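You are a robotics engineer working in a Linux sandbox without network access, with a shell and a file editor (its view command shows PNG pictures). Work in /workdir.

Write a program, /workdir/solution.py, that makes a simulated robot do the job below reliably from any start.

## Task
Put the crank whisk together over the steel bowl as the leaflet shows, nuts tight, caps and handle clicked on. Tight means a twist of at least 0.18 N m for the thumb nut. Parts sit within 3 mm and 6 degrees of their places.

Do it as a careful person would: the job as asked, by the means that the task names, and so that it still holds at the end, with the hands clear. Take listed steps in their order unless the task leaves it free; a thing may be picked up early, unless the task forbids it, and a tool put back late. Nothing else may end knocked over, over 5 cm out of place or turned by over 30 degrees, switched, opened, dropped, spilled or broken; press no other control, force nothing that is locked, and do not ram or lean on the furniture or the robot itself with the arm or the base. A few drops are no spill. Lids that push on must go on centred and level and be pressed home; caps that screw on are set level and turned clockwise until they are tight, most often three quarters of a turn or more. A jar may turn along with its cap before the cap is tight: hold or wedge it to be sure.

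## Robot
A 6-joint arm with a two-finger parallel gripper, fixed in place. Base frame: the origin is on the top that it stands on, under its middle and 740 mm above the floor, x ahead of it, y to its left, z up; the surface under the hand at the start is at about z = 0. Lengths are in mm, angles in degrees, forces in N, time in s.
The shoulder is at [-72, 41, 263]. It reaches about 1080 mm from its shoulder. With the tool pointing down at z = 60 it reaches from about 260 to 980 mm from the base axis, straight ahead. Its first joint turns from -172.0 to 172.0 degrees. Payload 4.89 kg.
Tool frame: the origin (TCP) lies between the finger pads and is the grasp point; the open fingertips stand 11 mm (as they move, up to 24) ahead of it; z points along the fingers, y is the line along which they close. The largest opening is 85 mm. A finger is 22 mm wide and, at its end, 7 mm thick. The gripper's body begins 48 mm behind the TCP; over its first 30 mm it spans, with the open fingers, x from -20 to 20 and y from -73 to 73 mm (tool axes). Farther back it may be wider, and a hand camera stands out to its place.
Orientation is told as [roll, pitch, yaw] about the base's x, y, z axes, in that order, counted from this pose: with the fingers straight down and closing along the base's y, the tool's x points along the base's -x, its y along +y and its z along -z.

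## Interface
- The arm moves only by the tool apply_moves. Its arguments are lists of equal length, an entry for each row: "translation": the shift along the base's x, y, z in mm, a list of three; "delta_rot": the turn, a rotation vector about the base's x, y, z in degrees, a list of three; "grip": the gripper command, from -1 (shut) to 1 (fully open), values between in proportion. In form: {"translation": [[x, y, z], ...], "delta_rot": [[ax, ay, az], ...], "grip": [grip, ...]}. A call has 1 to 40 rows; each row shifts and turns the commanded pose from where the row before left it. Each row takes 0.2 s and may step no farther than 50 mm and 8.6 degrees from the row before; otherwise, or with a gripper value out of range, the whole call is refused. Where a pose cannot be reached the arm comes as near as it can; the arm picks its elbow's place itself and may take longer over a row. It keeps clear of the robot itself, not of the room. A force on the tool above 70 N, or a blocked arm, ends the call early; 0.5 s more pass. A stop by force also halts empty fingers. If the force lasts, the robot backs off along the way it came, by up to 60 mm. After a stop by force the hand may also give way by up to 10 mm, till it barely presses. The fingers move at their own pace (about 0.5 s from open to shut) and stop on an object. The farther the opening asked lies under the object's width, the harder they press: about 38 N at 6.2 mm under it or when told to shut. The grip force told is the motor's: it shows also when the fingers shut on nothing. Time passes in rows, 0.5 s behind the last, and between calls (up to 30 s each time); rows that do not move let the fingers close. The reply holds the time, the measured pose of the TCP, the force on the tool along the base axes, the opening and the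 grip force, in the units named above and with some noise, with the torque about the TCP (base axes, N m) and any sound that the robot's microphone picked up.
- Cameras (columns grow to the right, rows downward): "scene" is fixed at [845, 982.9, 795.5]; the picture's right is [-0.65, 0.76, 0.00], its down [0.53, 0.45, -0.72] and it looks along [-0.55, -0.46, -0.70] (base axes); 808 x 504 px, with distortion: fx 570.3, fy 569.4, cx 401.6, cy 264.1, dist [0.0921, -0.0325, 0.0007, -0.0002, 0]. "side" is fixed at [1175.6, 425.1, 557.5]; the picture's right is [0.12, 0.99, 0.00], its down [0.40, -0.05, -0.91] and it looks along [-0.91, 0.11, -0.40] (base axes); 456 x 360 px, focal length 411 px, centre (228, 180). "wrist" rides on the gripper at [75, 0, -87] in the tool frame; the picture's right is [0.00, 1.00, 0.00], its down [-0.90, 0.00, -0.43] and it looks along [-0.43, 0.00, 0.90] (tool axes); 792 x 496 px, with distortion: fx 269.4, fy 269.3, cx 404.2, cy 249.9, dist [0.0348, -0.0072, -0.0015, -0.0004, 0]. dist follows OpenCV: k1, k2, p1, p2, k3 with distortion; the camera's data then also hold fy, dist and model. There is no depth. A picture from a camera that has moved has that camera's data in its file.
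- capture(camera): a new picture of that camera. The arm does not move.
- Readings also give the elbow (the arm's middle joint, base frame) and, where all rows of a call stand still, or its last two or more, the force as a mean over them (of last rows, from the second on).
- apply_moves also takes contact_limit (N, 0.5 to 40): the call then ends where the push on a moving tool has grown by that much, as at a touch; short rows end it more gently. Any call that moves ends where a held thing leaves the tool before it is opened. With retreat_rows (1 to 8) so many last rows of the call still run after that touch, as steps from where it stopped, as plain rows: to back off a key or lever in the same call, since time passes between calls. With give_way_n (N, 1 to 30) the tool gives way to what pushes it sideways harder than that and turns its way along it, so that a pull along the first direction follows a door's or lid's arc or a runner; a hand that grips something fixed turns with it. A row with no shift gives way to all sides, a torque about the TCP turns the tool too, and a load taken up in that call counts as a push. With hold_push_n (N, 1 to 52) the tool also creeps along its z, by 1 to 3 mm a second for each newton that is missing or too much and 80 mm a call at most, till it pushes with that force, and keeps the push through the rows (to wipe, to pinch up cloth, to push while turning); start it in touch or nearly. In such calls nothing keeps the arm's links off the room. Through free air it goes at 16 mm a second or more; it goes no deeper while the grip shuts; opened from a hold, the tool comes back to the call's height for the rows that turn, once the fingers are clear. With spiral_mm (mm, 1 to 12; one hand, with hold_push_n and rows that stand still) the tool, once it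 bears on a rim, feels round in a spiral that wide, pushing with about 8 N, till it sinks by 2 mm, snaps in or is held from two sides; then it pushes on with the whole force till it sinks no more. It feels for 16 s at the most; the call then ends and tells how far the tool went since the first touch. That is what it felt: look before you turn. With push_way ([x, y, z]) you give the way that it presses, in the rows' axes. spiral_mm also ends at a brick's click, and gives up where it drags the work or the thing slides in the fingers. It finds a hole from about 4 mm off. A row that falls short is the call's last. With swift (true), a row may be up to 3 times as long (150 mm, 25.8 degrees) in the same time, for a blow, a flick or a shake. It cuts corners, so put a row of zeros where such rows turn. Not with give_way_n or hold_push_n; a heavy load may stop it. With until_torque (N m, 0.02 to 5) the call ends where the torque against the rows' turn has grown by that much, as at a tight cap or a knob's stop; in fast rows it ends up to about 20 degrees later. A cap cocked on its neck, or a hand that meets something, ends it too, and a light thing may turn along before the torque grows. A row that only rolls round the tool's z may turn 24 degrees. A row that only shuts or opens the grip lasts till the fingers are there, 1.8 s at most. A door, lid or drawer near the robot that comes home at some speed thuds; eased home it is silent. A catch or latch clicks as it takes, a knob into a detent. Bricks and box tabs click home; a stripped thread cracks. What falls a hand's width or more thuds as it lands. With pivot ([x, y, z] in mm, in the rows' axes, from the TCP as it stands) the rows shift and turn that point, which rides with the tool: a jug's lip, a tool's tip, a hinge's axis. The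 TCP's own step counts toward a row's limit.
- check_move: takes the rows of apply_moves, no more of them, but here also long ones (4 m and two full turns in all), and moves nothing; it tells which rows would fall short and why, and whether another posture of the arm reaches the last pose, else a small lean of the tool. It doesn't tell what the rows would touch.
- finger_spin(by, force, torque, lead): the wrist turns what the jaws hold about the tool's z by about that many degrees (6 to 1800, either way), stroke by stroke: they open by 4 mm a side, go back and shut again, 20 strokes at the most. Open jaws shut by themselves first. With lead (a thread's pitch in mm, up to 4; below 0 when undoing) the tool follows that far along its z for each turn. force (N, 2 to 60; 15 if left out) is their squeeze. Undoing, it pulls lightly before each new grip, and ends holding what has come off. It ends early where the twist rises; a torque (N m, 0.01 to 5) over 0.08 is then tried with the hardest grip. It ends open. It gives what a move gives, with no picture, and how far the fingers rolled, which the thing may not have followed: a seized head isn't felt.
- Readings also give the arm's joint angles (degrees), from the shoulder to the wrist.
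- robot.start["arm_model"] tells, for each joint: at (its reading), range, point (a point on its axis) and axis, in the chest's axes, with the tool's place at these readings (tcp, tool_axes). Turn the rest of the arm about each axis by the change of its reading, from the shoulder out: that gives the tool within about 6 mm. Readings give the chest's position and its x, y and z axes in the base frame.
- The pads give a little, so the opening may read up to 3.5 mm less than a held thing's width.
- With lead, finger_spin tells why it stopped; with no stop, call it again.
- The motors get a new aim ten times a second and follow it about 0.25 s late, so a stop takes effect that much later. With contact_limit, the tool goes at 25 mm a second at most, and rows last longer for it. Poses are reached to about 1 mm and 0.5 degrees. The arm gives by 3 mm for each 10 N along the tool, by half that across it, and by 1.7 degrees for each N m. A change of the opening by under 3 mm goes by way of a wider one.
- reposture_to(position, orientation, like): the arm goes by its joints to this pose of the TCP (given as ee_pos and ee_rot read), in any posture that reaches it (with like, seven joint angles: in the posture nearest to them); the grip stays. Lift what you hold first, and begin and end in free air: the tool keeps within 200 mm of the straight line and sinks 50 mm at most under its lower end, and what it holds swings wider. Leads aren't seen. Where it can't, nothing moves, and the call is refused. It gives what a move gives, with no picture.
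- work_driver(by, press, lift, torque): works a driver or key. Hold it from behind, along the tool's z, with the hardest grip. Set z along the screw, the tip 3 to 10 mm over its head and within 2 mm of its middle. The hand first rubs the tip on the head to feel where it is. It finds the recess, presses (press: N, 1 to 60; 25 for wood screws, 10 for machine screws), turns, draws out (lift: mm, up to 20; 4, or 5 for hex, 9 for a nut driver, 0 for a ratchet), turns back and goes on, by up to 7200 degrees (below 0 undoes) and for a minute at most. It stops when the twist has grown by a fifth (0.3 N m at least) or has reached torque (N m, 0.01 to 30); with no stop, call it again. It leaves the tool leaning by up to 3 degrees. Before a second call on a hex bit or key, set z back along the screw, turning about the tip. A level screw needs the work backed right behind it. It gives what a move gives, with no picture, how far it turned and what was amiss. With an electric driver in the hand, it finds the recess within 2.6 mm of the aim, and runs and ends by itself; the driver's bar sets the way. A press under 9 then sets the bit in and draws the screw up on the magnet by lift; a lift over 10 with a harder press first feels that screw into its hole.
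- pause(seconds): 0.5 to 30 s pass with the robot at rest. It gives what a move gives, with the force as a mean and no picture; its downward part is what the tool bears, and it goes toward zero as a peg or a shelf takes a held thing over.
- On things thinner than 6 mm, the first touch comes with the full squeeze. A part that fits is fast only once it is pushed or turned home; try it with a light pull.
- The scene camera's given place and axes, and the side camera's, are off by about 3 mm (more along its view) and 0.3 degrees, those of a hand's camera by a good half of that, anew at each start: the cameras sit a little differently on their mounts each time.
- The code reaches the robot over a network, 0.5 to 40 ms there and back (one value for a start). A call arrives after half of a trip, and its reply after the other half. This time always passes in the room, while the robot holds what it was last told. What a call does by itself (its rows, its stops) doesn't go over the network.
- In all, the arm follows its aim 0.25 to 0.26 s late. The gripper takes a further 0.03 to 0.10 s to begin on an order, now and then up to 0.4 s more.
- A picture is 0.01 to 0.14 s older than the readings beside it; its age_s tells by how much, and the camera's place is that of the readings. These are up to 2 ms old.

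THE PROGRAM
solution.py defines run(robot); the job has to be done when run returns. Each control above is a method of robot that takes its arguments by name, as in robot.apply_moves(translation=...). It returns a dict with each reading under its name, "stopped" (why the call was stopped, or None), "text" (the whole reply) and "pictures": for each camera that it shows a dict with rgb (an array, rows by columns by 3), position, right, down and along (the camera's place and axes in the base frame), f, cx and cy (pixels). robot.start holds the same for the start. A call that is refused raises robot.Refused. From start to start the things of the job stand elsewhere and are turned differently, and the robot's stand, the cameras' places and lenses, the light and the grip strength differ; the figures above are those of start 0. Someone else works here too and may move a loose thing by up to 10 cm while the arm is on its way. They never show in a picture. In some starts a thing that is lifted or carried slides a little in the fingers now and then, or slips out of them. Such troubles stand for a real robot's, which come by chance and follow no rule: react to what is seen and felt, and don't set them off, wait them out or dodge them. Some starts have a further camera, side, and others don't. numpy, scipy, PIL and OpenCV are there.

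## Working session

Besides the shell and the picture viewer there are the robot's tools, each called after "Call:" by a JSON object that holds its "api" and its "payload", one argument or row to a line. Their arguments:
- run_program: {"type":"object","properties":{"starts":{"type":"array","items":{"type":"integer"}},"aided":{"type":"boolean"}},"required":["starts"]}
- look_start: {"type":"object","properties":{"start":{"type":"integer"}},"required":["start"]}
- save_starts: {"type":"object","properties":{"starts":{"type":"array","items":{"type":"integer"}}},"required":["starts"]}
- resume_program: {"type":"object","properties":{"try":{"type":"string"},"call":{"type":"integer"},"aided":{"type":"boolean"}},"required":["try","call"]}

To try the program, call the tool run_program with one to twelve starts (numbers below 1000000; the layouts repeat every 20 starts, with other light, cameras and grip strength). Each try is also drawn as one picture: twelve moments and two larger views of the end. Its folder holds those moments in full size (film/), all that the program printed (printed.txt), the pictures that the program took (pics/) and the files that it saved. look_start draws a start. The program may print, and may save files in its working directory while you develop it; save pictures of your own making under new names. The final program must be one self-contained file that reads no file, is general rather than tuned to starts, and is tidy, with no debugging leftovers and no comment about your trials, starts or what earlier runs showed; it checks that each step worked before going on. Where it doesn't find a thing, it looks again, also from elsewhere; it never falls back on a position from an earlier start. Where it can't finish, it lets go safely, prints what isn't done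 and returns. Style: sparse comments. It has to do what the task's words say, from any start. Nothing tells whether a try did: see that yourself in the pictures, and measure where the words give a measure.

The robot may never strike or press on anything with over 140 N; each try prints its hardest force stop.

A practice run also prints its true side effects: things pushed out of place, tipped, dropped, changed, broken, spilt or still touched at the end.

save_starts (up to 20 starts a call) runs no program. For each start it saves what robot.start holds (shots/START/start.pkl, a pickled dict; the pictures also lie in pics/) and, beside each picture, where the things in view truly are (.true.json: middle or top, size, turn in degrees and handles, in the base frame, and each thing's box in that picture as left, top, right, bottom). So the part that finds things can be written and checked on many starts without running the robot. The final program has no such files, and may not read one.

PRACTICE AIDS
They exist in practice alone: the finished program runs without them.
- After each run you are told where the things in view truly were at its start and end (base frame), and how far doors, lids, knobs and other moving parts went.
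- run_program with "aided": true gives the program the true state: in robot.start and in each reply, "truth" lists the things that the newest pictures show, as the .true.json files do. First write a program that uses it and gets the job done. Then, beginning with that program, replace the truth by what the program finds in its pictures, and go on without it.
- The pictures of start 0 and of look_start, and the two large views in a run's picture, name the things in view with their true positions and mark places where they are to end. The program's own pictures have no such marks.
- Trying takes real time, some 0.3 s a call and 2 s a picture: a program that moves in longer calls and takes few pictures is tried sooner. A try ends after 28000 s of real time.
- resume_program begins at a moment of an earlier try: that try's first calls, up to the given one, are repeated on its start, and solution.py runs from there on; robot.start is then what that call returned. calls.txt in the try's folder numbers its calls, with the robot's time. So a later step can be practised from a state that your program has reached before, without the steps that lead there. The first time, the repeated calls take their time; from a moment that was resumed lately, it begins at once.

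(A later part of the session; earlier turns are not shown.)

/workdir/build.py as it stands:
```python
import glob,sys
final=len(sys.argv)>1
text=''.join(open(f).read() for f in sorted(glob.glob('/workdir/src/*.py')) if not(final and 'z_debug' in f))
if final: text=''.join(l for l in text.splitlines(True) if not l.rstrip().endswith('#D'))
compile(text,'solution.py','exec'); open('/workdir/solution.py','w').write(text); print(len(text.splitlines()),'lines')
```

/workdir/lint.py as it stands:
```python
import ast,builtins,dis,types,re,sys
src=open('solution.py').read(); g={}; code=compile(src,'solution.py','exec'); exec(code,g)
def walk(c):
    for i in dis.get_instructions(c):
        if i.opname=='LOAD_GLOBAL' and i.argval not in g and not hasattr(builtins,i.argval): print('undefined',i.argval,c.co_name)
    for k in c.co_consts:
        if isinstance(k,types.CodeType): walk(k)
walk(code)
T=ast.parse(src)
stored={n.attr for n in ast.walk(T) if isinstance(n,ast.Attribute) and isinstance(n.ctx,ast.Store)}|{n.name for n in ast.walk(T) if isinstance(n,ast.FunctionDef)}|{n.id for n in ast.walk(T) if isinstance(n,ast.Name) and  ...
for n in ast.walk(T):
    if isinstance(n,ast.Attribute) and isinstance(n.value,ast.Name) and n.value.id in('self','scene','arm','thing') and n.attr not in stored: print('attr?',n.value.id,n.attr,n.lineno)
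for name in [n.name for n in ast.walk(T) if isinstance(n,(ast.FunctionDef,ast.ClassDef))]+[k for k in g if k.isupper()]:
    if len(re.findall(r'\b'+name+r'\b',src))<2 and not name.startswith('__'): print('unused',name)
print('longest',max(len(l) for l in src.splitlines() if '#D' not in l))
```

```bash
cd /workdir && sed -n 1,260p src/i_job.py
```

```text
# ---------------------------------------------------------------- the job

# How far over its seat a part first meets its host, the push that seats it, and the way it must still be screwed down.
Joint = collections.namedtuple("Joint", "entry force thread clicks", defaults=(0.0, False))
JOINTS = {"ring": Joint(5, 6), "bowl": Joint(12, 6), "spacer": Joint(65, 8), "bridge": Joint(25, 8), "nut": Joint(13, 6, thread=8),
          "whisk": Joint(99, 6), "gear": Joint(28, 6), "cap": Joint(10, 6, clicks=True), "funnel": Joint(28, 6), "crank": Joint(57, 8),
          "handle": Joint(18, 6, clicks=True), "blue cap": Joint(12, 6, clicks=True)}
ORDER = ["ring", "bowl", "spacer", "spacer", "bridge", "nut", "nut", "whisk", "whisk", "gear", "gear", "cap", "cap", "funnel", "crank",
         "handle", "blue cap"]
TURNING = {"nut": 90.0, "gear": 35.0}
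NUT_TORQUE, NUT_PITCH = 0.28, 1.25
AWKWARD = 10.0


class Job:
    def __init__(self, robot):
        self.robot, self.arm = robot, Arm(robot)
        self.scene = Scene(robot, self.arm)
        self.mishaps = (Trouble, robot.Refused, ValueError, IndexError)  # the last two: a fit to poor pictures may break down
        self.grip, self.lay, self.safe, self.done = None, None, None, 0
        self.barred, self.located, self.askew, self.holds = [], set(), set(), {}

    def assemble(self):
        self.scene.survey()
        stand = self.make_room()
        self.located.add(stand)
        recess, top = Pose(18 * Z), upright(133 * Z, 0 if stand.pose.into(SHOULDER)[1] < 0 else 180)
        self.clear_site([*Thing("bowl", stand.pose @ recess).solids, *Thing("bridge", stand.pose @ top).solids])
        ring = self.install("ring", stand, recess)
        self.adjust(ring, ring, self.centring, 1.8)
        bowl = self.install("bowl", stand, recess)
        self.adjust(bowl, bowl, self.centring, 1.5)
        for side in (-1, 1):
            self.install("spacer", stand, Pose([side * POST, 0, 93]))
        bridge = self.install("bridge", stand, top)
        for side in (-1, 1):
            self.install("nut", stand, Pose([side * POST, 0, 145]))
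        whisks = [self.install("whisk", bridge, Pose([side * SPINDLE, 0, 12])) for side in (-1, 1)]
        for whisk in whisks:
            self.install("gear", whisk, Pose(4 * Z))
        for whisk in whisks:
            self.install("cap", whisk, Pose(22 * Z))
        self.install("funnel", bridge, Pose([0, TAB, -16]))
        crank = self.install("crank", bridge, Pose(16 * Z))
        handle = self.install("handle", crank, Pose([CRANK_ARM, 0, 45]))
        self.install("blue cap", bridge, Pose(61 * Z))
        self.adjust(crank, handle, self.crank_correction, 2.5)
        self.locate(stand)
        self.adjust(bowl, bowl, self.centring, 2.2)

    def install(self, kind, host, seat):
        self.barred = []
        for attempt in range(12):
            log("==", kind, attempt, self.arm.reply["time_s"], time.process_time())  #D
            if self.done >= UNTIL: raise Missing("the test ends here")  #D
            try:
                self.recover()
                self.find_lost(host.pose @ seat)
                if host not in self.located:
                    self.locate(host)
                thing = self.fetch(kind, host.pose @ seat)
                self.build_in(thing, host, seat)
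                self.done += 1
                return thing
            except self.mishaps as mishap:
                log("TROUBLE", str(mishap), "" if isinstance(mishap, Trouble) else traceback.format_exc())  #D
                reason = mishap
        raise Trouble(f"the {kind} could not be built in: {reason}")

    def recover(self):
        """Backs out of whatever went wrong, and sets down a held part."""
        if self.safe is not None:
            safe, self.safe = self.safe, None
            self.arm.follow([safe], 8)
        if self.arm.held is not None:
            self.set_down()

    def find_lost(self, goal=None):
        thing, self.arm.lost = self.arm.lost, None
        if thing is not None and not (goal and self.fell_into_place(thing, goal)):
            thing.fell = True
            self.scene.seek(thing)

    def fell_into_place(self, thing, goal):
        """Whether a part that was let go over its seat is now on it or part of the way down."""
        if norm(flat(thing.pose.p - goal.p)) > 15:
            return False
        poses = [Pose(goal.p + height * Z, thing.pose.R) for height in np.arange(0, JOINTS[thing.kind].entry, 7)]
        thing.pose = poses[0]
        return self.scene.measure(thing, slides(Z), poses) and self.in_sight(thing, self.scene.picture())

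    def leave(self):
        """Ends with an empty hand, clear of everything."""
        for attempt in range(3):
            try:
                self.recover()
                any(self.scene.travel(self.arm.aim.shifted(rise * Z)) for rise in (90, 45))
                return
            except self.mishaps:
                continue

    # ------------------------------------------------------------ taking and setting down

    def plan_to_build(self, thing, goal):
        grips = [grip for grip in grips_of(thing) if grip.cost < MAKESHIFT and (thing.kind != "nut" or grip.tool.axis[2] < -0.999)]
        return choose(self.scene, thing, grips, [goal], JOINTS[thing.kind].entry, TURNING.get(thing.kind, 0), self.barred)

    def plan_to_move(self, things, without=()):
        """A way to put one of the things on a free spot: turned up if it has tipped over, or else as it lies."""
        def plan(thing, tilt):
            spots = free_spots(self.scene, thing, tilt, thing.pose.roll)
            return choose(self.scene, thing, grips_of(thing), spots, 0, 0, self.barred, without)

        return cheapest(plan(thing, righted(thing.kind, thing.pose.tilt)) or tipped(thing) and plan(thing, thing.pose.tilt)
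                        for thing in things)

    def plan_to_clear(self, things, moved):
        """A way to move the nearest loose part that makes it harder to get at one of these things."""
        def distance(other):
            return min(norm(flat(other.pose.p - thing.pose.p)) for thing in things)

        near = [other for other in self.scene.things
                if other.host is None and other.kind in JOINTS and other not in moved and 0 < distance(other) < 190]
        free = self.plan_to_move(things, near)
        if free is None:
            return None
        tool = free.thing.pose @ free.spin @ free.grip.tool
        way = passing(tool, [free.back]) + passing(tool, free.lift) + [tool]
        hand = np.vstack([pose.out(points) for pose in way for points in (*hand_skin(round(free.grip.opening)),
                                                                          free.grip.tool.into(skin_of(free.thing.kind)))])
        gaps = {other: Obstacles(other.solids).gap(hand) for other in near}
        plans = (self.plan_to_move([other]) for other in sorted(near, key=gaps.get)[:2] if gaps[other] < 12)
        return next(filter(None, plans), None)

    def next_move(self, things, goal, moved):
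        """A plan to build one of the things in, or else to move it or a neighbour; tells which of the two it is."""
        direct = cheapest(self.plan_to_build(thing, goal) for thing in things)
        if direct and direct.cost < AWKWARD:
            return direct, True
        things = [thing for thing in things if tipped(thing) or thing not in moved]
        aside = self.plan_to_move(things)
        if things and not (aside and aside.cost - aside.grip.cost < AWKWARD):
            aside = cheapest([aside, self.plan_to_clear(things, moved)])
        return (direct, True) if direct and not (aside and aside.cost + 2 < direct.cost) else (aside, False)

    def fetch(self, kind, goal):
        """Takes a loose part in a way that suits its seat; first makes room or moves it if there is no good way."""
        moved = []
        for attempt in range(6):
            plan, direct = self.next_move(self.scene.loose(kind), goal, moved)
            if plan is None:
                break
            self.pick(plan)
            if direct:
                return plan.thing
            self.set_down()
            moved.append(plan.thing)
        self.barred = []
        self.scene.seek(self.scene.loose(kind)[0])
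        raise Trouble("no way to take it")

    def in_sight(self, thing, view):
        share = likeness(thing, [view], self.scene.cover(thing))
        log("   share", share or -1.0)  #D
        return share is None or share > 0.5

    def confirm(self, thing):
        """Makes sure that a loose part is where it is taken to be."""
        scene = self.scene
        view, before = scene.picture(), thing.pose
        matched = scene.refine(thing, [view], 5, doubt=4)
        log("  confirm", thing.pose.p, thing.pose.p - before.p, matched)  #D
        share = likeness(thing, [view], scene.cover(thing))
        if share is not None and matched < (0.45 if share < 0.5 else 0.12 if thing.kind in VIVID and share > 0.8 else 0.25):
            scene.seek(thing)
            raise Trouble("it is not where it was")

    def pick(self, plan):
        arm, thing, self.grip = self.arm, plan.thing, plan.grip
        log("  plan", thing.kind, thing.pose.tilt, angle_between(plan.grip.tool.axis, -Z), plan.grip.width, plan.grip.opening, plan.cost, plan.lift)  #D
        tool = thing.pose @ plan.spin @ plan.grip.tool
        if not (self.scene.travel(tool.shifted(plan.back), plan.grip.opening) and arm.reaches([tool])):
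            self.barred.append(tool)
            raise Trouble("no way there")
        self.confirm(thing)
        thing.pose = thing.pose @ plan.spin
        tool, self.lay = thing.pose @ plan.grip.tool, thing.pose
        self.safe = tool.shifted(plan.back)
        arm.settle(self.safe, 1.5)
        if not arm.feel(tool.shifted(0.03 * plan.back), 12):
            self.barred.append(tool)
            raise Trouble("the hand met something")
        arm.settle(tool, 0.7)
        arm.grip(0)
        if not self.take_hold(thing, tool):
            arm.lost = thing
            arm.grip(plan.grip.opening)
            raise Trouble("the grasp missed")
        self.safe = tool.shifted(plan.lift[-1])
        if not all(arm.feel(tool.shifted(shift), 15) for shift in plan.lift):
            self.barred.append(tool)
            arm.feel(tool, 8)
            self.release(None)
            raise Trouble("it is caught")
        self.safe = None
        if DROPS and DROPS[0][0] == thing.kind: test_drop(self)  #D

    def take_hold(self, thing, tool):
        """Notes how the part sits in the shut fingers, if they have it as planned."""
        arm, grip = self.arm, self.grip
        log("  width", arm.width, grip.width)  #D
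        if abs(arm.width - grip.width + 0.5) > (4 if grip.cost < MAKESHIFT else 9) or arm.width < 0.6:
            return False
        pose = arm.tool @ grip.tool.inverse().shifted(arm.tool.into(tool.p) * (X + Z))
        level = slides(unit(cross(Z, arm.tool.R[:, 1])))
        seen, matched = fit(thing.shape, pose, [self.scene.picture()], level, self.scene.cover(thing), 6, True, 1.0)
        log("   held", (seen.p - pose.p) @ arm.tool.R, matched)  #D
        thing.pose = seen if matched > 0.45 else pose
        if norm(thing.pose.p - pose.p) > 4 and grip.cost < MAKESHIFT:
            return False
        thing.hand_over(arm)
        arm.held = thing
        return True

    def regard(self):
        """Measures whether the held part has slid down between the fingers."""
        thing = self.arm.held
        pose, matched = fit(thing.shape, thing.pose, [self.scene.picture()], slides(Z), self.scene.cover(thing), 9, True)
        log("  in hand", pose.p[2] - thing.pose.p[2], matched)  #D
        if matched > 0.45 and norm(pose.p - thing.pose.p) > 1.2:
            thing.pose = pose

    def carry(self, seats, entry, turning=0.0):
        """Takes the held part over the handiest of the seats; returns its pose there, or None if there is no way."""
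        thing = self.arm.held
        for strain, pose in placings(self.scene, thing, self.grip.tool, self.grip.width + 10, seats, entry, turning, 8):
            tool = pose @ thing.seat.inverse()
            if self.scene.travel(tool.shifted((entry + POISE) * Z)) and self.arm.reaches(line(self.arm.aim, tool.shifted(2 * Z))):
                self.safe = self.arm.aim
                self.regard()
                return pose
        return None

    def release(self, host):
        arm = self.arm
        thing = arm.let_go(host)
        roomy = Clearance(self.scene.solids(thing), self.grip.opening).of_hand(arm.tool) > 1
        arm.grip(self.grip.opening if roomy else self.grip.width + 10)
        self.withdraw(thing)

    def withdraw(self, thing):
        arm = self.arm
        self.safe = arm.aim.shifted(easiest_way_in(Clearance(self.scene.solids(thing), arm.opening), arm.aim, thing)[1])
        arm.follow([self.safe], 12)
        self.safe = None

    def set_down(self):
        """Puts the held part on bare table: as it should stand if the grasp allows that, else as it is held."""
```

```bash
cd /workdir && sed -n 261,480p src/i_job.py; cat src/z_debug.py
```

```text
        arm, scene, thing = self.arm, self.scene, self.arm.held
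        tilt, roll = self.lay.tilt, self.lay.roll
        rest = self.carry(free_spots(scene, thing, righted(thing.kind, tilt), roll), 0) or self.carry(free_spots(scene, thing, tilt, roll), 0)
        if rest is None:
            raise Trouble("no way to a free spot")
        arm.feel(rest.shifted(6 * Z) @ thing.seat.inverse(), 8)
        arm.press(4, 10)
        arm.ease()
        self.release(None)
        thing.pose = Pose(flat(thing.pose.p) + resting(thing.kind, rest.tilt, 0, roll).p[2] * Z, rest.R)
        if not (thing.fell and thing.kind in TILTS and scene.examine(thing, rest.axis)):
            self.confirm(thing)

    # ------------------------------------------------------------ building in

    def locate(self, host):
        """Measures a part that others are to go on; tells whether it was seen."""
        self.located.add(host)
        if host.kind == "crank":
            return self.scene.measure(host, TURN, [host.pose @ spin for spin in spins(15)], LEVER, 10)
        return self.scene.measure(host, SLIDE if host.kind == "whisk" else SLIDE_TURN, search=8)

    def build_in(self, thing, host, seat):
        arm, joint = self.arm, JOINTS[thing.kind]
        goal = self.carry([host.pose @ seat], joint.entry, TURNING.get(thing.kind, 0))
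        if goal is None:
            raise Trouble("no way to its place")
        seat = host.pose.inverse() @ goal
        for attempt in range(2):
            start = (goal @ thing.seat.inverse()).shifted((joint.entry + 7) * Z)
            if arm.feel(start, 8):
                arm.settle(start)
            if self.lower(thing, goal, joint, 3 + 2 * attempt):
                break
            arm.follow([arm.aim.shifted((self.safe.p[2] - arm.aim.p[2]) * Z), self.safe], 6)
            self.regard()
        else:
            self.located.discard(host)
            self.set_down()
            if thing.fell and joint.clicks:
                thing.pose = resting(thing.kind, 180, 0).shifted(flat(thing.pose.p))
            raise Trouble("it does not go in")
        arm.ease()
        self.holds[thing] = self.grip._replace(tool=host.pose.inverse() @ arm.tool)
        if joint.thread:
            self.tighten(thing, goal)
        else:
            self.release(None)
        thing.host, thing.seat = host, seat
        if not self.in_sight(thing, self.scene.picture()) and not self.scene.measure(thing, SLIDE):
            thing.hand_over(None)
            arm.lost = thing
            raise Trouble("it did not stay in its place")

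    def lower(self, thing, goal, joint, spiral):
        """Lets the held part down to its seat by feel; tells whether it is home."""
        arm, close = self.arm, 7 if thing.kind == "ring" else min((joint.entry - joint.thread) / 2, 4.5)
        arm.heard = ""

        def left():
            return thing.pose.p[2] - goal.p[2] - joint.thread

        def clicked():
            return joint.clicks and arm.heard.rfind("snap") > arm.heard.rfind("pop")

        for stage in range(4):
            before = np.inf
            while -6 < left() < before - 2 and not clicked():
                before = left()
                arm.press(joint.force, int(np.clip(before, 0, 75) / 3) + 4)
                log("   at", thing.pose.p - goal.p, np.array(arm.reply["force"]))  #D
            before = left()
            if before < close or clicked():
                break
            if thing.kind == "gear" and 11 < before < 21:
                axis, start = Pose(thing.pose.p), arm.aim
                angles = [*np.arange(2, 33, 2.0), *np.arange(24, -33, -2.0)][:40]
                arm.send([axis @ upright(ZERO, angle) @ axis.inverse() @ start for angle in angles],
                         hold_push_n=joint.force, push_way=[0, 0, -1])
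            else:
                arm.press(joint.force, spiral_mm=spiral)
            log("   felt", thing.pose.p - goal.p, np.array(arm.reply["force"]))  #D
            if left() > before - 1.5:
                wedged = "held from two sides" in (arm.reply["stopped"] or "")
                self.regard()
                close += 3 * (wedged and joint.entry - joint.thread > 10)
                break
        if not clicked() and (norm(flat(thing.pose.p - goal.p)) > 4.5 or not -7 < left() < close):
            return False
        for force in (10, 14, 19) if joint.clicks else ():
            if not clicked():
                arm.press(force, 6)
                log("   push", force, thing.pose.p - goal.p, np.array(arm.reply["force"]))  #D
        return clicked() or not joint.clicks

    def tighten(self, thing, goal):
        arm, top = self.arm, self.arm.tool.p[2]
        arm.let_go(None)
        arm.heard = ""
        for attempt in range(5):
            if "rose to the torque" not in arm.heard:
                arm.take(self.robot.finger_spin(by=1800, force=15, torque=NUT_TORQUE, lead=NUT_PITCH))
                log("   spun", top - arm.tool.p[2], arm.width)  #D
        thing.pose = thing.pose.shifted((arm.tool.p[2] - top) * Z)
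        tight = "rose to the torque" in arm.heard and thing.pose.p[2] - goal.p[2] < 4.5
        arm.grip(max(arm.width, 42))
        self.withdraw(thing)
        if not tight:
            raise Trouble("it does not run down tight")

    # ------------------------------------------------------------ moving things a little

    def nudge(self, thing, grip, goal, force, rise=0.0):
        """Takes hold of a part where the grip's tool is and slides it to the goal; returns the pose at which the hand let go."""
        arm, tool = self.arm, grip.tool
        try:
            if self.scene.travel(tool.shifted(-50 * tool.axis), grip.opening):
                self.safe = arm.aim
                if arm.feel(tool, 10):
                    arm.settle(tool)
                    arm.grip(0)
                    grasp = thing.pose.inverse() @ arm.tool
                    way = [(pose @ grasp).shifted(rise * Z) for pose in (thing.pose, *line(thing.pose, goal))]
                    arm.follow([*way, goal @ grasp], 2, contact_limit=force)
                    arm.settle(goal @ grasp, 0.4)
                    thing.pose, tool = goal, arm.tool
        finally:
            if self.safe is not None:
                self.safe = arm.aim.shifted(-50 * arm.aim.axis)
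                arm.grip(grip.opening)
                self.recover()
        return tool

    def make_room(self):
        """Pulls the stand forward where it is too near the robot for the nuts to be turned; returns it."""
        scene = self.scene
        for attempt in range(10):
            stand = scene.loose("stand")[0]
            grip, goal, met = way_to_drag(scene, stand) or (None, None, [])
            if grip is None:
                break
            log("  drag", grip.tool.p, grip.tool.axis, goal.p - stand.pose.p, goal.yaw - stand.pose.yaw, len(met))  #D
            if met:
                scene.reserved = Thing("stand", goal).solids
                self.put_aside(self.plan_to_move(met))
                continue
            with contextlib.suppress(*self.mishaps):
                self.nudge(stand, grip, goal, 40, 8)
            if not self.locate(stand):
                scene.seek(stand)
        return scene.loose("stand")[0]

    def put_aside(self, plan):
        with contextlib.suppress(*self.mishaps):
            if plan is not None:
                self.pick(plan)
        with contextlib.suppress(*self.mishaps):
            self.recover()
        self.find_lost()

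    def clear_site(self, site):
        """Moves away the parts that these solids, once they are built up, would make hard to reach."""
        scene = self.scene
        scene.reserved = site
        for thing in [thing for thing in scene.things if thing.kind in JOINTS and thing.kind not in HOLLOW]:
            if self.arm.held is None and thing in scene.things and Obstacles(site).gap(thing.skin, far=200) < 130:
                scene.unknown = site
                later = self.plan_to_move([thing])
                scene.unknown = []
                now = self.plan_to_move([thing]) if later is None or later.cost > AWKWARD else None
                log("  site", thing.kind, now and now.cost, later and later.cost)  #D
                if now and (later is None or later.cost > now.cost + 5):
                    self.put_aside(now)

    def centring(self, thing, within):
        poses = [Pose(flat(thing.pose.p) + z * Z, thing.pose.R) for z in ((18, 22) if thing.kind == "ring" else (18,))]
        if self.scene.measure(thing, SLIDE, poses, search=8) and norm(flat(thing.seat.p)) > within:
            return thing.host.pose @ Pose(thing.seat.p * Z, thing.seat.R)
        return None

    def crank_correction(self, crank, within):
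        self.locate(crank)
        return crank.host.pose @ Pose(crank.seat.p) if abs(crank.seat.yaw) > within else None

    def adjust(self, thing, handle, correction, within):
        """Takes hold again and moves a built-in part to the pose that correction asks for, if any."""
        self.askew.discard(thing.kind)
        for attempt in range(5):
            goal, last = correction(thing, within), self.holds[handle]
            log("  adjust", thing.kind, thing.seat.p, thing.seat.yaw)  #D
            if goal is None:
                return
            grip = hold_on(self.scene, handle, last._replace(tool=handle.host.pose @ last.tool))
            with contextlib.suppress(*self.mishaps):
                tool = self.nudge(thing, grip, goal, 10, float(thing is handle))
                self.holds[handle] = grip._replace(tool=handle.host.pose.inverse() @ tool)
        self.askew.add(thing.kind)


def run(robot):
    job = Job(robot)
    try:
        job.assemble()
    except (Missing, *job.mishaps) as trouble:
        log("STOPPED", traceback.format_exc())  #D
        print(f"Stopped, as {trouble}. Not built in: {', '.join(ORDER[job.done:]) or 'nothing'}.")
    finally:  #D
        dump(job.scene)  #D
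    job.leave()
    if job.askew:
        print(f"Not quite in its place: {', '.join(sorted(job.askew))}.")


import pickle, time, traceback  #D
DEBUG = {"n": 0, "calls": 0}  #D
#D
#D
def log(*items):  #D
    def text(x):  #D
        if isinstance(x, (float, np.floating)): return f"{x:.2f}"  #D
        if isinstance(x, np.ndarray): return "[" + " ".join(f"{v:.1f}" for v in x.ravel()) + "]"  #D
        if isinstance(x, (list, tuple)): return "(" + " ".join(map(text, x)) + ")"  #D
        return str(x)  #D
    with open("log.txt", "a") as f: print(*map(text, items), file=f)  #D
#D
#D
def note(reply):  #D
    DEBUG["calls"] += 1  #D
    with open("replies.txt", "a") as f: print(DEBUG["calls"], reply["text"].replace("\n", " | "), file=f)  #D
    sounds = [line for line in reply["text"].splitlines() if any(w in line for w in ("sound", "heard", "click", "thud", "crack"))]  #D
    if reply["stopped"] or sounds: log("   ! call", DEBUG["calls"], str(reply["stopped"]).split(";")[0][:110], *sounds)  #D
#D
#D
def keep(view, scene, reply):  #D
    DEBUG["n"] += 1  #D
    log(f"   pic {DEBUG['n']}")  #D
    pickle.dump(dict(tool=(view.tool.p, view.tool.R), width=view.width, mount=(view.mount.p, view.mount.R), focal=view.focal, centre=view.centre, dist=view.dist, png=cv2.imencode(".png", view.rgb)[1], state=state(scene), truth=reply.get("truth"), time=scene.arm.reply["time_s"]), open(f"p{DEBUG['n']:03d}.pkl", "wb"))  #D
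#D
#D
def state(scene):  #D
    hosts = [None if t.host is None else -1 if t.host is scene.arm else scene.things.index(t.host) for t in scene.things]  #D
    return dict(things=[(t.kind, t.pose.p, t.pose.R, h) for t, h in zip(scene.things, hosts)], tint=scene.tint, half=scene.half, table=None if scene.table is None else (scene.table.p, scene.table.R))  #D
#D
#D
def dump(scene):  #D
    import resource  #D
    log("END", scene.arm.reply["time_s"], time.process_time(), resource.getrusage(resource.RUSAGE_SELF).ru_maxrss // 1000, "MB")  #D
    pickle.dump(state(scene), open("end.pkl", "wb"))  #D
#D
#D
DROPS, UNTIL = [], 99  #D
#D
#D
def test_drop(job):  #D
    kind, tilt, height = DROPS.pop(0)  #D
    arm, scene, thing = job.arm, job.scene, job.arm.held  #D
    log("TEST DROP", kind, tilt, height)  #D
    spots = [spot.shifted(height * Z) for spot in free_spots(scene, thing, tilt, 90)]  #D
    if job.carry(spots, 0) is None: log("   no way to drop"); return  #D
    job.safe = None  #D
    arm.lost = arm.let_go(None)  #D
    arm.grip(arm.width + 25)  #D
    raise Trouble("test drop")  #D
```

```bash
cd /workdir && python3 build.py && python3 lint.py; cat ok.py; cp -r src src031; df -h /workdir | tail -1
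```

```text
2211 lines
longest 146
import sys,glob,re,collections
for d in sorted(glob.glob(f'/workdir/runs/{sys.argv[1]}_start*')):
    L=open(d+'/log.txt').read().splitlines(); R=open(d+'/replies.txt').read()
    cur=''; T=[]
    for l in L:
        if l.startswith('=='): cur=' '.join(l.split()[1:-3])
        if l.startswith('TROUBLE'): T.append(cur+':'+l[8:70].strip())
    snd=collections.Counter(re.findall(r'heard: ([^|\n]*)',R))
    print(d.split('_')[-1],dict(snd),'torque',R.count('rose to the torque'),'adj',sum('adjust' in l for l in L),L[-1],T)
/dev/vda        252G  8.2G   73G  11% /
```

Call:
{"api": "run_program", "payload": {
  "starts": [40,41,42,43,44,45,46,47,48,49]
}}

```text
start 40: the program ran to its end; ended at 1412 s after 667 calls; force stops 0; side effects: none; picture: runs/031_start40/film.png
truly, at the start (base frame, mm): whisk stand middle [120.0, 401.0, 79.0], turned 154.0 degrees; bowl ring middle [-64.0, 214.0, 6.0], turned 73.0 degrees; footed steel bowl middle [-244.0, 371.0, 52.0], turned 45.0 degrees; gear bridge middle [-39.0, 614.0, 37.0], turned -137.0 degrees; spacer middle [373.0, 611.0, 20.0], turned -81.0 degrees; wire whisk middle [290.0, 931.0, 64.0], turned 105.0 degrees; small gear middle [467.0, 806.0, 9.0], turned -117.0 degrees; spacer middle [229.0, 706.0, 20.0], turned -165.0 degrees; wire whisk middle [279.0, 566.0, 22.0], turned -30.0 degrees; small gear middle [225.0, 968.0, 9.0], turned 141.0 degrees; crank gear middle [123.0, 908.0, 32.0], turned 35.0 degrees; sugar funnel middle [233.0, 877.0, 116.0], turned 45.0 degrees; thumb nut middle [427.0, 398.0, 8.0], turned 140.0 degrees; spindle cap middle [267.0, 761.0, 7.0], turned -104.0 degrees; thumb nut middle [198.0, 609.0, 8.0], turned 144.0 degrees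; spindle cap middle [272.0, 629.0, 7.0], turned 9.0 degrees
truly, at the end (base frame, mm): whisk stand middle [120.0, 400.0, 79.0], turned 154.0 degrees; bowl ring middle [120.0, 401.0, 24.0], turned 96.0 degrees; footed steel bowl middle [121.0, 401.0, 70.0], turned -52.0 degrees; gear bridge middle [132.0, 425.0, 169.0], turned -27.0 degrees; spacer middle [235.0, 343.0, 113.0], turned -104.0 degrees; wire whisk middle [158.0, 381.0, 111.0], turned -168.0 degrees; small gear middle [81.0, 419.0, 158.0], turned -28.0 degrees; spacer middle [5.0, 458.0, 113.0], turned -146.0 degrees; wire whisk middle [82.0, 419.0, 111.0], turned -83.0 degrees; small gear middle [158.0, 381.0, 158.0], turned 118.0 degrees; crank gear middle [133.0, 393.0, 181.0], turned -27.0 degrees; sugar funnel middle [148.0, 458.0, 148.0], turned 34.0 degrees; thumb nut middle [235.0, 343.0, 153.0], turned 133.0 degrees; spindle cap middle [158.0, 381.0, 175.0], turned 114.0 degrees; thumb nut middle [5.0, 457.0, 153.0], turned 177.0 degrees; spindle cap middle [82.0, 419.0, 175.0], turned 88.0 degrees

start 41: the program ran to its end; ended at 1824 s after 1016 calls; force stops 0; side effects: none; picture: runs/031_start41/film.png
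truly, at the start (base frame, mm): whisk stand middle [380.0, 290.0, 79.0], turned 4.0 degrees; bowl ring middle [128.0, 258.0, 6.0], turned -15.0 degrees; footed steel bowl middle [-4.0, 488.0, 52.0], turned -82.0 degrees; gear bridge middle [405.0, 443.0, 37.0], turned 0.0 degrees; spacer middle [649.0, 277.0, 20.0], turned 160.0 degrees; wire whisk middle [799.0, 324.0, 22.0], turned -142.0 degrees; small gear middle [838.0, 535.0, 9.0], turned -117.0 degrees; spacer middle [656.0, 332.0, 20.0], turned -90.0 degrees; wire whisk middle [797.0, 220.0, 22.0], turned -115.0 degrees; small gear middle [586.0, 288.0, 9.0], turned 159.0 degrees; crank gear middle [765.0, 194.0, 32.0], turned 47.0 degrees; sugar funnel middle [784.0, 455.0, 116.0], turned 0.0 degrees; thumb nut middle [713.0, 543.0, 8.0], turned 179.0 degrees; spindle cap middle [590.0, 198.0, 7.0], turned -68.0 degrees; thumb nut middle [609.0, 376.0, 8.0], turned -114.0 degrees; spindle cap middle [872.0, 330.0, 7.0], turned 29.0 degrees
truly, at the end (base frame, mm): whisk stand middle [379.0, 289.0, 79.0], turned 4.0 degrees; bowl ring middle [378.0, 288.0, 24.0], turned -11.0 degrees; footed steel bowl middle [377.0, 288.0, 70.0], turned -150.0 degrees; gear bridge middle [377.0, 316.0, 169.0], turned 4.0 degrees; spacer middle [506.0, 298.0, 113.0], turned 175.0 degrees; wire whisk middle [338.0, 287.0, 111.0], turned -135.0 degrees; small gear middle [421.0, 292.0, 158.0], turned 118.0 degrees; spacer middle [251.0, 280.0, 113.0], turned -157.0 degrees; wire whisk middle [420.0, 292.0, 111.0], turned -62.0 degrees; small gear middle [338.0, 287.0, 158.0], turned 43.0 degrees; crank gear middle [394.0, 290.0, 181.0], turned 6.0 degrees; sugar funnel middle [375.0, 353.0, 148.0], turned 65.0 degrees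; thumb nut middle [251.0, 280.0, 153.0], turned -55.0 degrees; spindle cap middle [420.0, 292.0, 175.0], turned 62.0 degrees; thumb nut middle [506.0, 298.0, 153.0], turned -47.0 degrees; spindle cap middle [338.0, 287.0, 175.0], turned 33.0 degrees

start 42: the program ran to its end; ended at 375 s after 239 calls; force stops 0; side effects: none; picture: runs/031_start42/film.png
truly, at the start (base frame, mm): whisk stand middle [383.0, -97.0, 79.0], turned 58.0 degrees; bowl ring middle [213.0, 101.0, 6.0], turned -71.0 degrees; footed steel bowl middle [381.0, 300.0, 52.0], turned 44.0 degrees; gear bridge middle [592.0, 49.0, 37.0], turned -43.0 degrees; spacer middle [648.0, -159.0, 20.0], turned -173.0 degrees; wire whisk middle [597.0, -169.0, 22.0], turned 148.0 degrees; small gear middle [944.0, -116.0, 9.0], turned 112.0 degrees; spacer middle [667.0, -432.0, 20.0], turned -135.0 degrees; wire whisk middle [850.0, -284.0, 26.0], turned 9.0 degrees; small gear middle [750.0, -463.0, 9.0], turned 92.0 degrees; crank gear middle [656.0, -264.0, 32.0], turned -14.0 degrees; sugar funnel middle [865.0, -236.0, 116.0], turned -40.0 degrees; thumb nut middle [675.0, -516.0, 8.0], turned -35.0 degrees; spindle cap middle [701.0, -399.0, 7.0], turned 125.0 degrees; thumb nut middle [921.0, -403.0, 8.0], turned -130.0 degrees; spindle cap middle [415.0, -418.0, 7.0], turned -74.0 degrees
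truly, at the end (base frame, mm): whisk stand middle [383.0, -97.0, 79.0], turned 58.0 degrees; bowl ring middle [382.0, -97.0, 24.0], turned -126.0 degrees; footed steel bowl middle [377.0, -99.0, 79.0], turned -18.0 degrees; gear bridge middle [592.0, 49.0, 37.0], turned -43.0 degrees; spacer middle [648.0, -159.0, 20.0], turned -173.0 degrees; wire whisk middle [597.0, -169.0, 22.0], turned 148.0 degrees; small gear middle [944.0, -116.0, 9.0], turned 112.0 degrees; spacer middle [667.0, -432.0, 20.0], turned -135.0 degrees; wire whisk middle [849.0, -284.0, 26.0], turned 9.0 degrees; small gear middle [750.0, -463.0, 9.0], turned 92.0 degrees; crank gear middle [656.0, -264.0, 32.0], turned -14.0 degrees; sugar funnel middle [864.0, -237.0, 116.0], turned -40.0 degrees; thumb nut middle [675.0, -516.0, 8.0], turned -35.0 degrees; spindle cap middle [701.0, -399.0, 7.0], turned 125.0 degrees; thumb nut middle [921.0, -403.0, 8.0], turned -130.0 degrees; spindle cap middle [415.0, -418.0, 7.0], turned -74.0 degrees
Stopped, as the bowl could not be built in: no way to take it. Not built in: bowl, spacer, spacer, bridge, nut, nut, whisk, whisk, gear, gear, cap, cap, funnel, crank, handle, blue cap.

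start 43: the program ran to its end; ended at 1236 s after 594 calls; force stops 0; side effects: none; picture: runs/031_start43/film.png
truly, at the start (base frame, mm): whisk stand middle [470.0, -81.0, 79.0], turned -45.0 degrees; bowl ring middle [286.0, 112.0, 6.0], turned -33.0 degrees; footed steel bowl middle [344.0, 379.0, 52.0], turned -55.0 degrees; gear bridge middle [571.0, 82.0, 37.0], turned -46.0 degrees; spacer middle [649.0, -178.0, 20.0], turned -143.0 degrees; wire whisk middle [875.0, -319.0, 22.0], turned -57.0 degrees; small gear middle [710.0, -234.0, 9.0], turned -52.0 degrees; spacer middle [628.0, -324.0, 20.0], turned -20.0 degrees; wire whisk middle [786.0, -429.0, 22.0], turned 149.0 degrees; small gear middle [620.0, -230.0, 9.0], turned -170.0 degrees; crank gear middle [407.0, -435.0, 32.0], turned 178.0 degrees; sugar funnel middle [831.0, -244.0, 116.0], turned -51.0 degrees; thumb nut middle [337.0, -224.0, 8.0], turned 2.0 degrees; spindle cap middle [570.0, -38.0, 7.0], turned 130.0 degrees; thumb nut middle [664.0, -410.0, 8.0], turned -14.0 degrees; spindle cap middle [492.0, -258.0, 7.0], turned 13.0 degrees
truly, at the end (base frame, mm): whisk stand middle [470.0, -81.0, 79.0], turned -45.0 degrees; bowl ring middle [469.0, -82.0, 24.0], turned -23.0 degrees; footed steel bowl middle [470.0, -82.0, 70.0], turned -134.0 degrees; gear bridge middle [490.0, -62.0, 169.0], turned -45.0 degrees; spacer middle [379.0, 9.0, 113.0], turned 146.0 degrees; wire whisk middle [500.0, -111.0, 111.0], turned -103.0 degrees; small gear middle [500.0, -111.0, 158.0], turned 28.0 degrees; spacer middle [560.0, -172.0, 113.0], turned -11.0 degrees; wire whisk middle [442.0, -52.0, 111.0], turned 178.0 degrees; small gear middle [442.0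, -52.0, 158.0], turned 60.0 degrees; crank gear middle [482.0, -92.0, 181.0], turned -43.0 degrees; sugar funnel middle [516.0, -36.0, 148.0], turned 9.0 degrees; thumb nut middle [379.0, 9.0, 153.0], turned -51.0 degrees; spindle cap middle [500.0, -111.0, 175.0], turned 60.0 degrees; thumb nut middle [560.0, -172.0, 153.0], turned -35.0 degrees; spindle cap middle [442.0, -52.0, 175.0], turned -77.0 degrees

start 44: the program ran to its end; ended at 2332 s after 1289 calls; force stops 0; side effects: none; picture: runs/031_start44/film.png
truly, at the start (base frame, mm): whisk stand middle [470.0, -59.0, 79.0], turned -49.0 degrees; bowl ring middle [279.0, 97.0, 6.0], turned -43.0 degrees; footed steel bowl middle [336.0, 368.0, 52.0], turned -116.0 degrees; gear bridge middle [576.0, 72.0, 37.0], turned -51.0 degrees; spacer middle [861.0, -372.0, 20.0], turned -75.0 degrees; wire whisk middle [903.0, -66.0, 22.0], turned -51.0 degrees; small gear middle [543.0, -512.0, 9.0], turned 74.0 degrees; spacer middle [961.0, -314.0, 20.0], turned 38.0 degrees; wire whisk middle [438.0, -349.0, 22.0], turned 31.0 degrees; small gear middle [775.0, -44.0, 9.0], turned -45.0 degrees; crank gear middle [643.0, -367.0, 32.0], turned 39.0 degrees; sugar funnel middle [868.0, -244.0, 116.0], turned -45.0 degrees; thumb nut middle [622.0, -236.0, 8.0], turned 106.0 degrees; spindle cap middle [424.0, -339.0, 7.0], turned 136.0 degrees; thumb nut middle [415.0, -260.0, 8.0], turned 164.0 degrees; spindle cap middle [393.0, -202.0, 7.0], turned 115.0 degrees
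truly, at the end (base frame, mm): whisk stand middle [468.0, -59.0, 79.0], turned -48.0 degrees; bowl ring middle [467.0, -59.0, 24.0], turned -47.0 degrees; footed steel bowl middle [468.0, -58.0, 70.0], turned 171.0 degrees; gear bridge middle [490.0, -41.0, 169.0], turned -48.0 degrees; spacer middle [554.0, -155.0, 113.0], turned -49.0 degrees; wire whisk middle [498.0, -91.0, 111.0], turned 6.0 degrees; small gear middle [442.0, -28.0, 158.0], turned 91.0 degrees; spacer middle [383.0, 36.0, 113.0], turned -157.0 degrees; wire whisk middle [442.0, -28.0, 111.0], turned 163.0 degrees; small gear middle [498.0, -91.0, 158.0], turned -113.0 degrees; crank gear middle [479.0, -70.0, 181.0], turned -49.0 degrees; sugar funnel middle [517.0, -16.0, 148.0], turned 12.0 degrees; thumb nut middle [553.0, -154.0, 153.0], turned 64.0 degrees; spindle cap middle [498.0, -91.0, 175.0], turned -150.0 degrees; thumb nut middle [384.0, 37.0, 153.0], turned -150.0 degrees; spindle cap middle [442.0, -28.0, 175.0], turned 21.0 degrees

start 45: the program ran to its end; ended at 1241 s after 609 calls; force stops 0; side effects: none; picture: runs/031_start45/film.png
truly, at the start (base frame, mm): whisk stand middle [415.0, -191.0, 79.0], turned 75.0 degrees; bowl ring middle [208.0, -35.0, 6.0], turned -51.0 degrees; footed steel bowl middle [361.0, 319.0, 52.0], turned 106.0 degrees; gear bridge middle [597.0, -19.0, 37.0], turned -44.0 degrees; spacer middle [925.0, -413.0, 20.0], turned 157.0 degrees; wire whisk middle [562.0, -386.0, 22.0], turned -54.0 degrees; small gear middle [708.0, -456.0, 9.0], turned 169.0 degrees; spacer middle [584.0, -337.0, 20.0], turned -71.0 degrees; wire whisk middle [778.0, -452.0, 22.0], turned 176.0 degrees; small gear middle [658.0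, -505.0, 9.0], turned 66.0 degrees; crank gear middle [678.0, -318.0, 32.0], turned -46.0 degrees; sugar funnel middle [858.0, -309.0, 116.0], turned -59.0 degrees; thumb nut middle [607.0, -247.0, 8.0], turned -167.0 degrees; spindle cap middle [561.0, -411.0, 7.0], turned -50.0 degrees; thumb nut middle [884.0, -460.0, 8.0], turned -112.0 degrees; spindle cap middle [816.0, -538.0, 7.0], turned -154.0 degrees
truly, at the end (base frame, mm): whisk stand middle [414.0, -191.0, 79.0], turned 75.0 degrees; bowl ring middle [415.0, -191.0, 24.0], turned -60.0 degrees; footed steel bowl middle [415.0, -192.0, 70.0], turned 18.0 degrees; gear bridge middle [440.0, -197.0, 169.0], turned -105.0 degrees; spacer middle [447.0, -67.0, 113.0], turned -144.0 degrees; wire whisk middle [424.0, -150.0, 111.0], turned -51.0 degrees; small gear middle [403.0, -231.0, 158.0], turned 118.0 degrees; spacer middle [380.0, -315.0, 113.0], turned -102.0 degrees; wire whisk middle [403.0, -231.0, 111.0], turned -7.0 degrees; small gear middle [424.0, -150.0, 158.0], turned 75.0 degrees; crank gear middle [409.0, -205.0, 181.0], turned -105.0 degrees; sugar funnel middle [476.0, -208.0, 148.0], turned -49.0 degrees; thumb nut middle [380.0, -314.0, 153.0], turned 173.0 degrees; spindle cap middle [424.0, -150.0, 175.0], turned -80.0 degrees; thumb nut middle [447.0, -67.0, 153.0], turned -130.0 degrees; spindle cap middle [403.0, -231.0, 175.0], turned 155.0 degrees

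start 46: the program ran to its end; ended at 2311 s after 1299 calls; force stops 0; side effects: none; picture: runs/031_start46/film.png
truly, at the start (base frame, mm): whisk stand middle [462.0, -146.0, 79.0], turned -39.0 degrees; bowl ring middle [205.0, -40.0, 6.0], turned -55.0 degrees; footed steel bowl middle [358.0, 185.0, 52.0], turned -47.0 degrees; gear bridge middle [570.0, 0.0, 37.0], turned -42.0 degrees; spacer middle [441.0, -447.0, 20.0], turned -13.0 degrees; wire whisk middle [623.0, -479.0, 22.0], turned -45.0 degrees; small gear middle [687.0, -333.0, 9.0], turned -29.0 degrees; spacer middle [869.0, -487.0, 20.0], turned -32.0 degrees; wire whisk middle [780.0, -172.0, 64.0], turned -43.0 degrees; small gear middle [759.0, -359.0, 9.0], turned -2.0 degrees; crank gear middle [646.0, -278.0, 32.0], turned -122.0 degrees; sugar funnel middle [874.0, -286.0, 116.0], turned -30.0 degrees; thumb nut middle [767.0, -609.0, 8.0], turned -154.0 degrees; spindle cap middle [511.0, -365.0, 7.0], turned -96.0 degrees; thumb nut middle [476.0, -406.0, 8.0], turned 123.0 degrees; spindle cap middle [768.0, -440.0, 7.0], turned -113.0 degrees
truly, at the end (base frame, mm): whisk stand middle [462.0, -146.0, 79.0], turned -40.0 degrees; bowl ring middle [463.0, -145.0, 24.0], turned -61.0 degrees; footed steel bowl middle [462.0, -146.0, 70.0], turned -92.0 degrees; gear bridge middle [480.0, -125.0, 169.0], turned -39.0 degrees; spacer middle [560.0, -228.0, 113.0], turned 73.0 degrees; wire whisk middle [430.0, -121.0, 111.0], turned 1.0 degrees; small gear middle [430.0, -121.0, 158.0], turned -48.0 degrees; wire whisk middle [495.0, -172.0, 111.0], turned -135.0 degrees; small gear middle [495.0, -172.0, 158.0], turned -77.0 degrees; crank gear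 middle [474.0, -156.0, 181.0], turned -40.0 degrees; sugar funnel middle [503.0, -98.0, 148.0], turned 41.0 degrees; thumb nut middle [363.0, -65.0, 153.0], turned -24.0 degrees; spindle cap middle [430.0, -121.0, 175.0], turned -97.0 degrees; thumb nut middle [561.0, -228.0, 153.0], turned -171.0 degrees; spindle cap middle [495.0, -172.0, 175.0], turned -65.0 degrees; axle cap middle [463.0, -147.0, 204.0], turned -9.0 degrees

start 47: the program ran to its end; ended at 1353 s after 649 calls; force stops 0; side effects: none; picture: runs/031_start47/film.png
truly, at the start (base frame, mm): whisk stand middle [475.0, -142.0, 79.0], turned -45.0 degrees; bowl ring middle [221.0, -21.0, 6.0], turned -70.0 degrees; footed steel bowl middle [334.0, 196.0, 52.0], turned -44.0 degrees; gear bridge middle [579.0, -11.0, 37.0], turned -51.0 degrees; spacer middle [830.0, -159.0, 20.0], turned 58.0 degrees; wire whisk middle [982.0, -312.0, 22.0], turned 41.0 degrees; small gear middle [556.0, -602.0, 9.0], turned -154.0 degrees; spacer middle [782.0, -504.0, 20.0], turned 29.0 degrees; wire whisk middle [906.0, -243.0, 25.0], turned 160.0 degrees; small gear middle [554.0, -397.0, 9.0], turned 113.0 degrees; crank gear middle [705.0, -274.0, 32.0], turned -45.0 degrees; sugar funnel middle [859.0, -302.0, 116.0], turned -46.0 degrees; thumb nut middle [698.0, -435.0, 8.0], turned -171.0 degrees; spindle cap middle [672.0, -626.0, 7.0], turned 71.0 degrees; thumb nut middle [472.0, -306.0, 8.0], turned 31.0 degrees; spindle cap middle [799.0, -364.0, 7.0], turned 179.0 degrees
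truly, at the end (base frame, mm): whisk stand middle [475.0, -142.0, 79.0], turned -45.0 degrees; bowl ring middle [475.0, -143.0, 24.0], turned -111.0 degrees; footed steel bowl middle [475.0, -142.0, 70.0], turned -85.0 degrees; gear bridge middle [494.0, -123.0, 169.0], turned -45.0 degrees; spacer middle [384.0, -52.0, 113.0], turned -20.0 degrees; wire whisk middle [504.0, -172.0, 111.0], turned 136.0 degrees; small gear middle [445.0, -114.0, 158.0], turned -143.0 degrees; spacer middle [566.0, -233.0, 113.0], turned 33.0 degrees; wire whisk middle [445.0, -114.0, 111.0], turned 110.0 degrees; small gear middle [504.0, -172.0, 158.0], turned 123.0 degrees; crank gear middle [486.0, -153.0, 181.0], turned -44.0 degrees; sugar funnel middle [520.0, -98.0, 148.0], turned 15.0 degrees; thumb nut middle [566.0, -233.0, 153.0], turned -179.0 degrees; spindle cap middle [445.0, -114.0, 175.0], turned 91.0 degrees; thumb nut middle [384.0, -52.0, 153.0], turned -82.0 degrees; spindle cap middle [504.0, -172.0, 175.0], turned 89.0 degrees

start 48: the program ran to its end; ended at 1265 s after 651 calls; force stops 0; side effects: none; picture: runs/031_start48/film.png
truly, at the start (base frame, mm): whisk stand middle [424.0, 278.0, 79.0], turned -2.0 degrees; bowl ring middle [139.0, 298.0, 6.0], turned 31.0 degrees; footed steel bowl middle [56.0, 545.0, 52.0], turned -158.0 degrees; gear bridge middle [440.0, 469.0, 37.0], turned 0.0 degrees; spacer middle [902.0, 274.0, 20.0], turned 1.0 degrees; wire whisk middle [655.0, 455.0, 78.0], turned 0.0 degrees; small gear middle [910.0, 95.0, 9.0], turned 91.0 degrees; spacer middle [812.0, 269.0, 20.0], turned -97.0 degrees; wire whisk middle [843.0, 207.0, 22.0], turned 149.0 degrees; small gear middle [696.0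, 196.0, 9.0], turned -178.0 degrees; crank gear middle [737.0, 360.0, 32.0], turned 7.0 degrees; sugar funnel middle [820.0, 454.0, 116.0], turned 0.0 degrees; thumb nut middle [422.0, 106.0, 8.0], turned -9.0 degrees; spindle cap middle [593.0, 144.0, 7.0], turned 117.0 degrees; thumb nut middle [715.0, 585.0, 8.0], turned -3.0 degrees; spindle cap middle [625.0, 313.0, 7.0], turned 69.0 degrees
truly, at the end (base frame, mm): whisk stand middle [423.0, 276.0, 79.0], turned -1.0 degrees; bowl ring middle [423.0, 277.0, 24.0], turned -1.0 degrees; footed steel bowl middle [422.0, 277.0, 70.0], turned 153.0 degrees; gear bridge middle [423.0, 303.0, 170.0], turned -1.0 degrees; spacer middle [295.0, 279.0, 113.0], turned 3.0 degrees; wire whisk middle [464.0, 275.0, 111.0], turned -22.0 degrees; small gear middle [463.0, 275.0, 158.0], turned 99.0 degrees; spacer middle [550.0, 274.0, 113.0], turned -49.0 degrees; wire whisk middle [380.0, 276.0, 111.0], turned -3.0 degrees; small gear middle [380.0, 276.0, 158.0], turned 164.0 degrees; crank gear middle [437.0, 276.0, 181.0], turned -1.0 degrees; sugar funnel middle [424.0, 340.0, 149.0], turned 59.0 degrees; thumb nut middle [295.0, 279.0, 153.0], turned -57.0 degrees; spindle cap middle [380.0, 276.0, 175.0], turned 125.0 degrees; thumb nut middle [551.0, 273.0, 153.0], turned -13.0 degrees; spindle cap middle [464.0, 275.0, 175.0], turned 118.0 degrees

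start 49: the program ran to its end; ended at 1291 s after 620 calls; force stops 0; side effects: none; picture: runs/031_start49/film.png
truly, at the start (base frame, mm): whisk stand middle [349.0, 43.0, 79.0], turned 89.0 degrees; bowl ring middle [191.0, 93.0, 6.0], turned 15.0 degrees; footed steel bowl middle [113.0, 316.0, 52.0], turned -173.0 degrees; gear bridge middle [429.0, 277.0, 37.0], turned -2.0 degrees; spacer middle [937.0, -22.0, 20.0], turned 0.0 degrees; wire whisk middle [837.0, 391.0, 23.0], turned -84.0 degrees; small gear middle [683.0, 190.0, 9.0], turned 53.0 degrees; spacer middle [600.0, 163.0, 20.0], turned 132.0 degrees; wire whisk middle [742.0, 88.0, 22.0], turned 3.0 degrees; small gear middle [787.0, 442.0, 9.0], turned 76.0 degrees; crank gear middle [501.0, 113.0, 32.0], turned -145.0 degrees; sugar funnel middle [833.0, 300.0, 116.0], turned 2.0 degrees; thumb nut middle [901.0, 110.0, 8.0], turned 166.0 degrees; spindle cap middle [710.0, 73.0, 7.0], turned -171.0 degrees; thumb nut middle [807.0, -103.0, 8.0], turned -152.0 degrees; spindle cap middle [652.0, -20.0, 7.0], turned -98.0 degrees
truly, at the end (base frame, mm): whisk stand middle [347.0, 43.0, 79.0], turned 89.0 degrees; bowl ring middle [347.0, 45.0, 24.0], turned 13.0 degrees; footed steel bowl middle [348.0, 44.0, 70.0], turned 94.0 degrees; gear bridge middle [376.0, 43.0, 170.0], turned -91.0 degrees; spacer middle [349.0, 171.0, 113.0], turned 69.0 degrees; wire whisk middle [347.0, 2.0, 111.0], turned -104.0 degrees; small gear middle [347.0, 2.0, 158.0], turned -177.0 degrees; spacer middle [345.0, -84.0, 113.0], turned 60.0 degrees; wire whisk middle [350.0, 87.0, 111.0], turned -170.0 degrees; small gear middle [350.0, 87.0, 158.0], turned -37.0 degrees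; crank gear middle [348.0, 29.0, 181.0], turned -90.0 degrees; sugar funnel middle [412.0, 42.0, 149.0], turned -20.0 degrees; thumb nut middle [350.0, 171.0, 153.0], turned 154.0 degrees; spindle cap middle [350.0, 87.0, 175.0], turned 127.0 degrees; thumb nut middle [345.0, -84.0, 153.0], turned 163.0 degrees; spindle cap middle [347.0, 2.0, 175.0], turned -149.0 degrees
```

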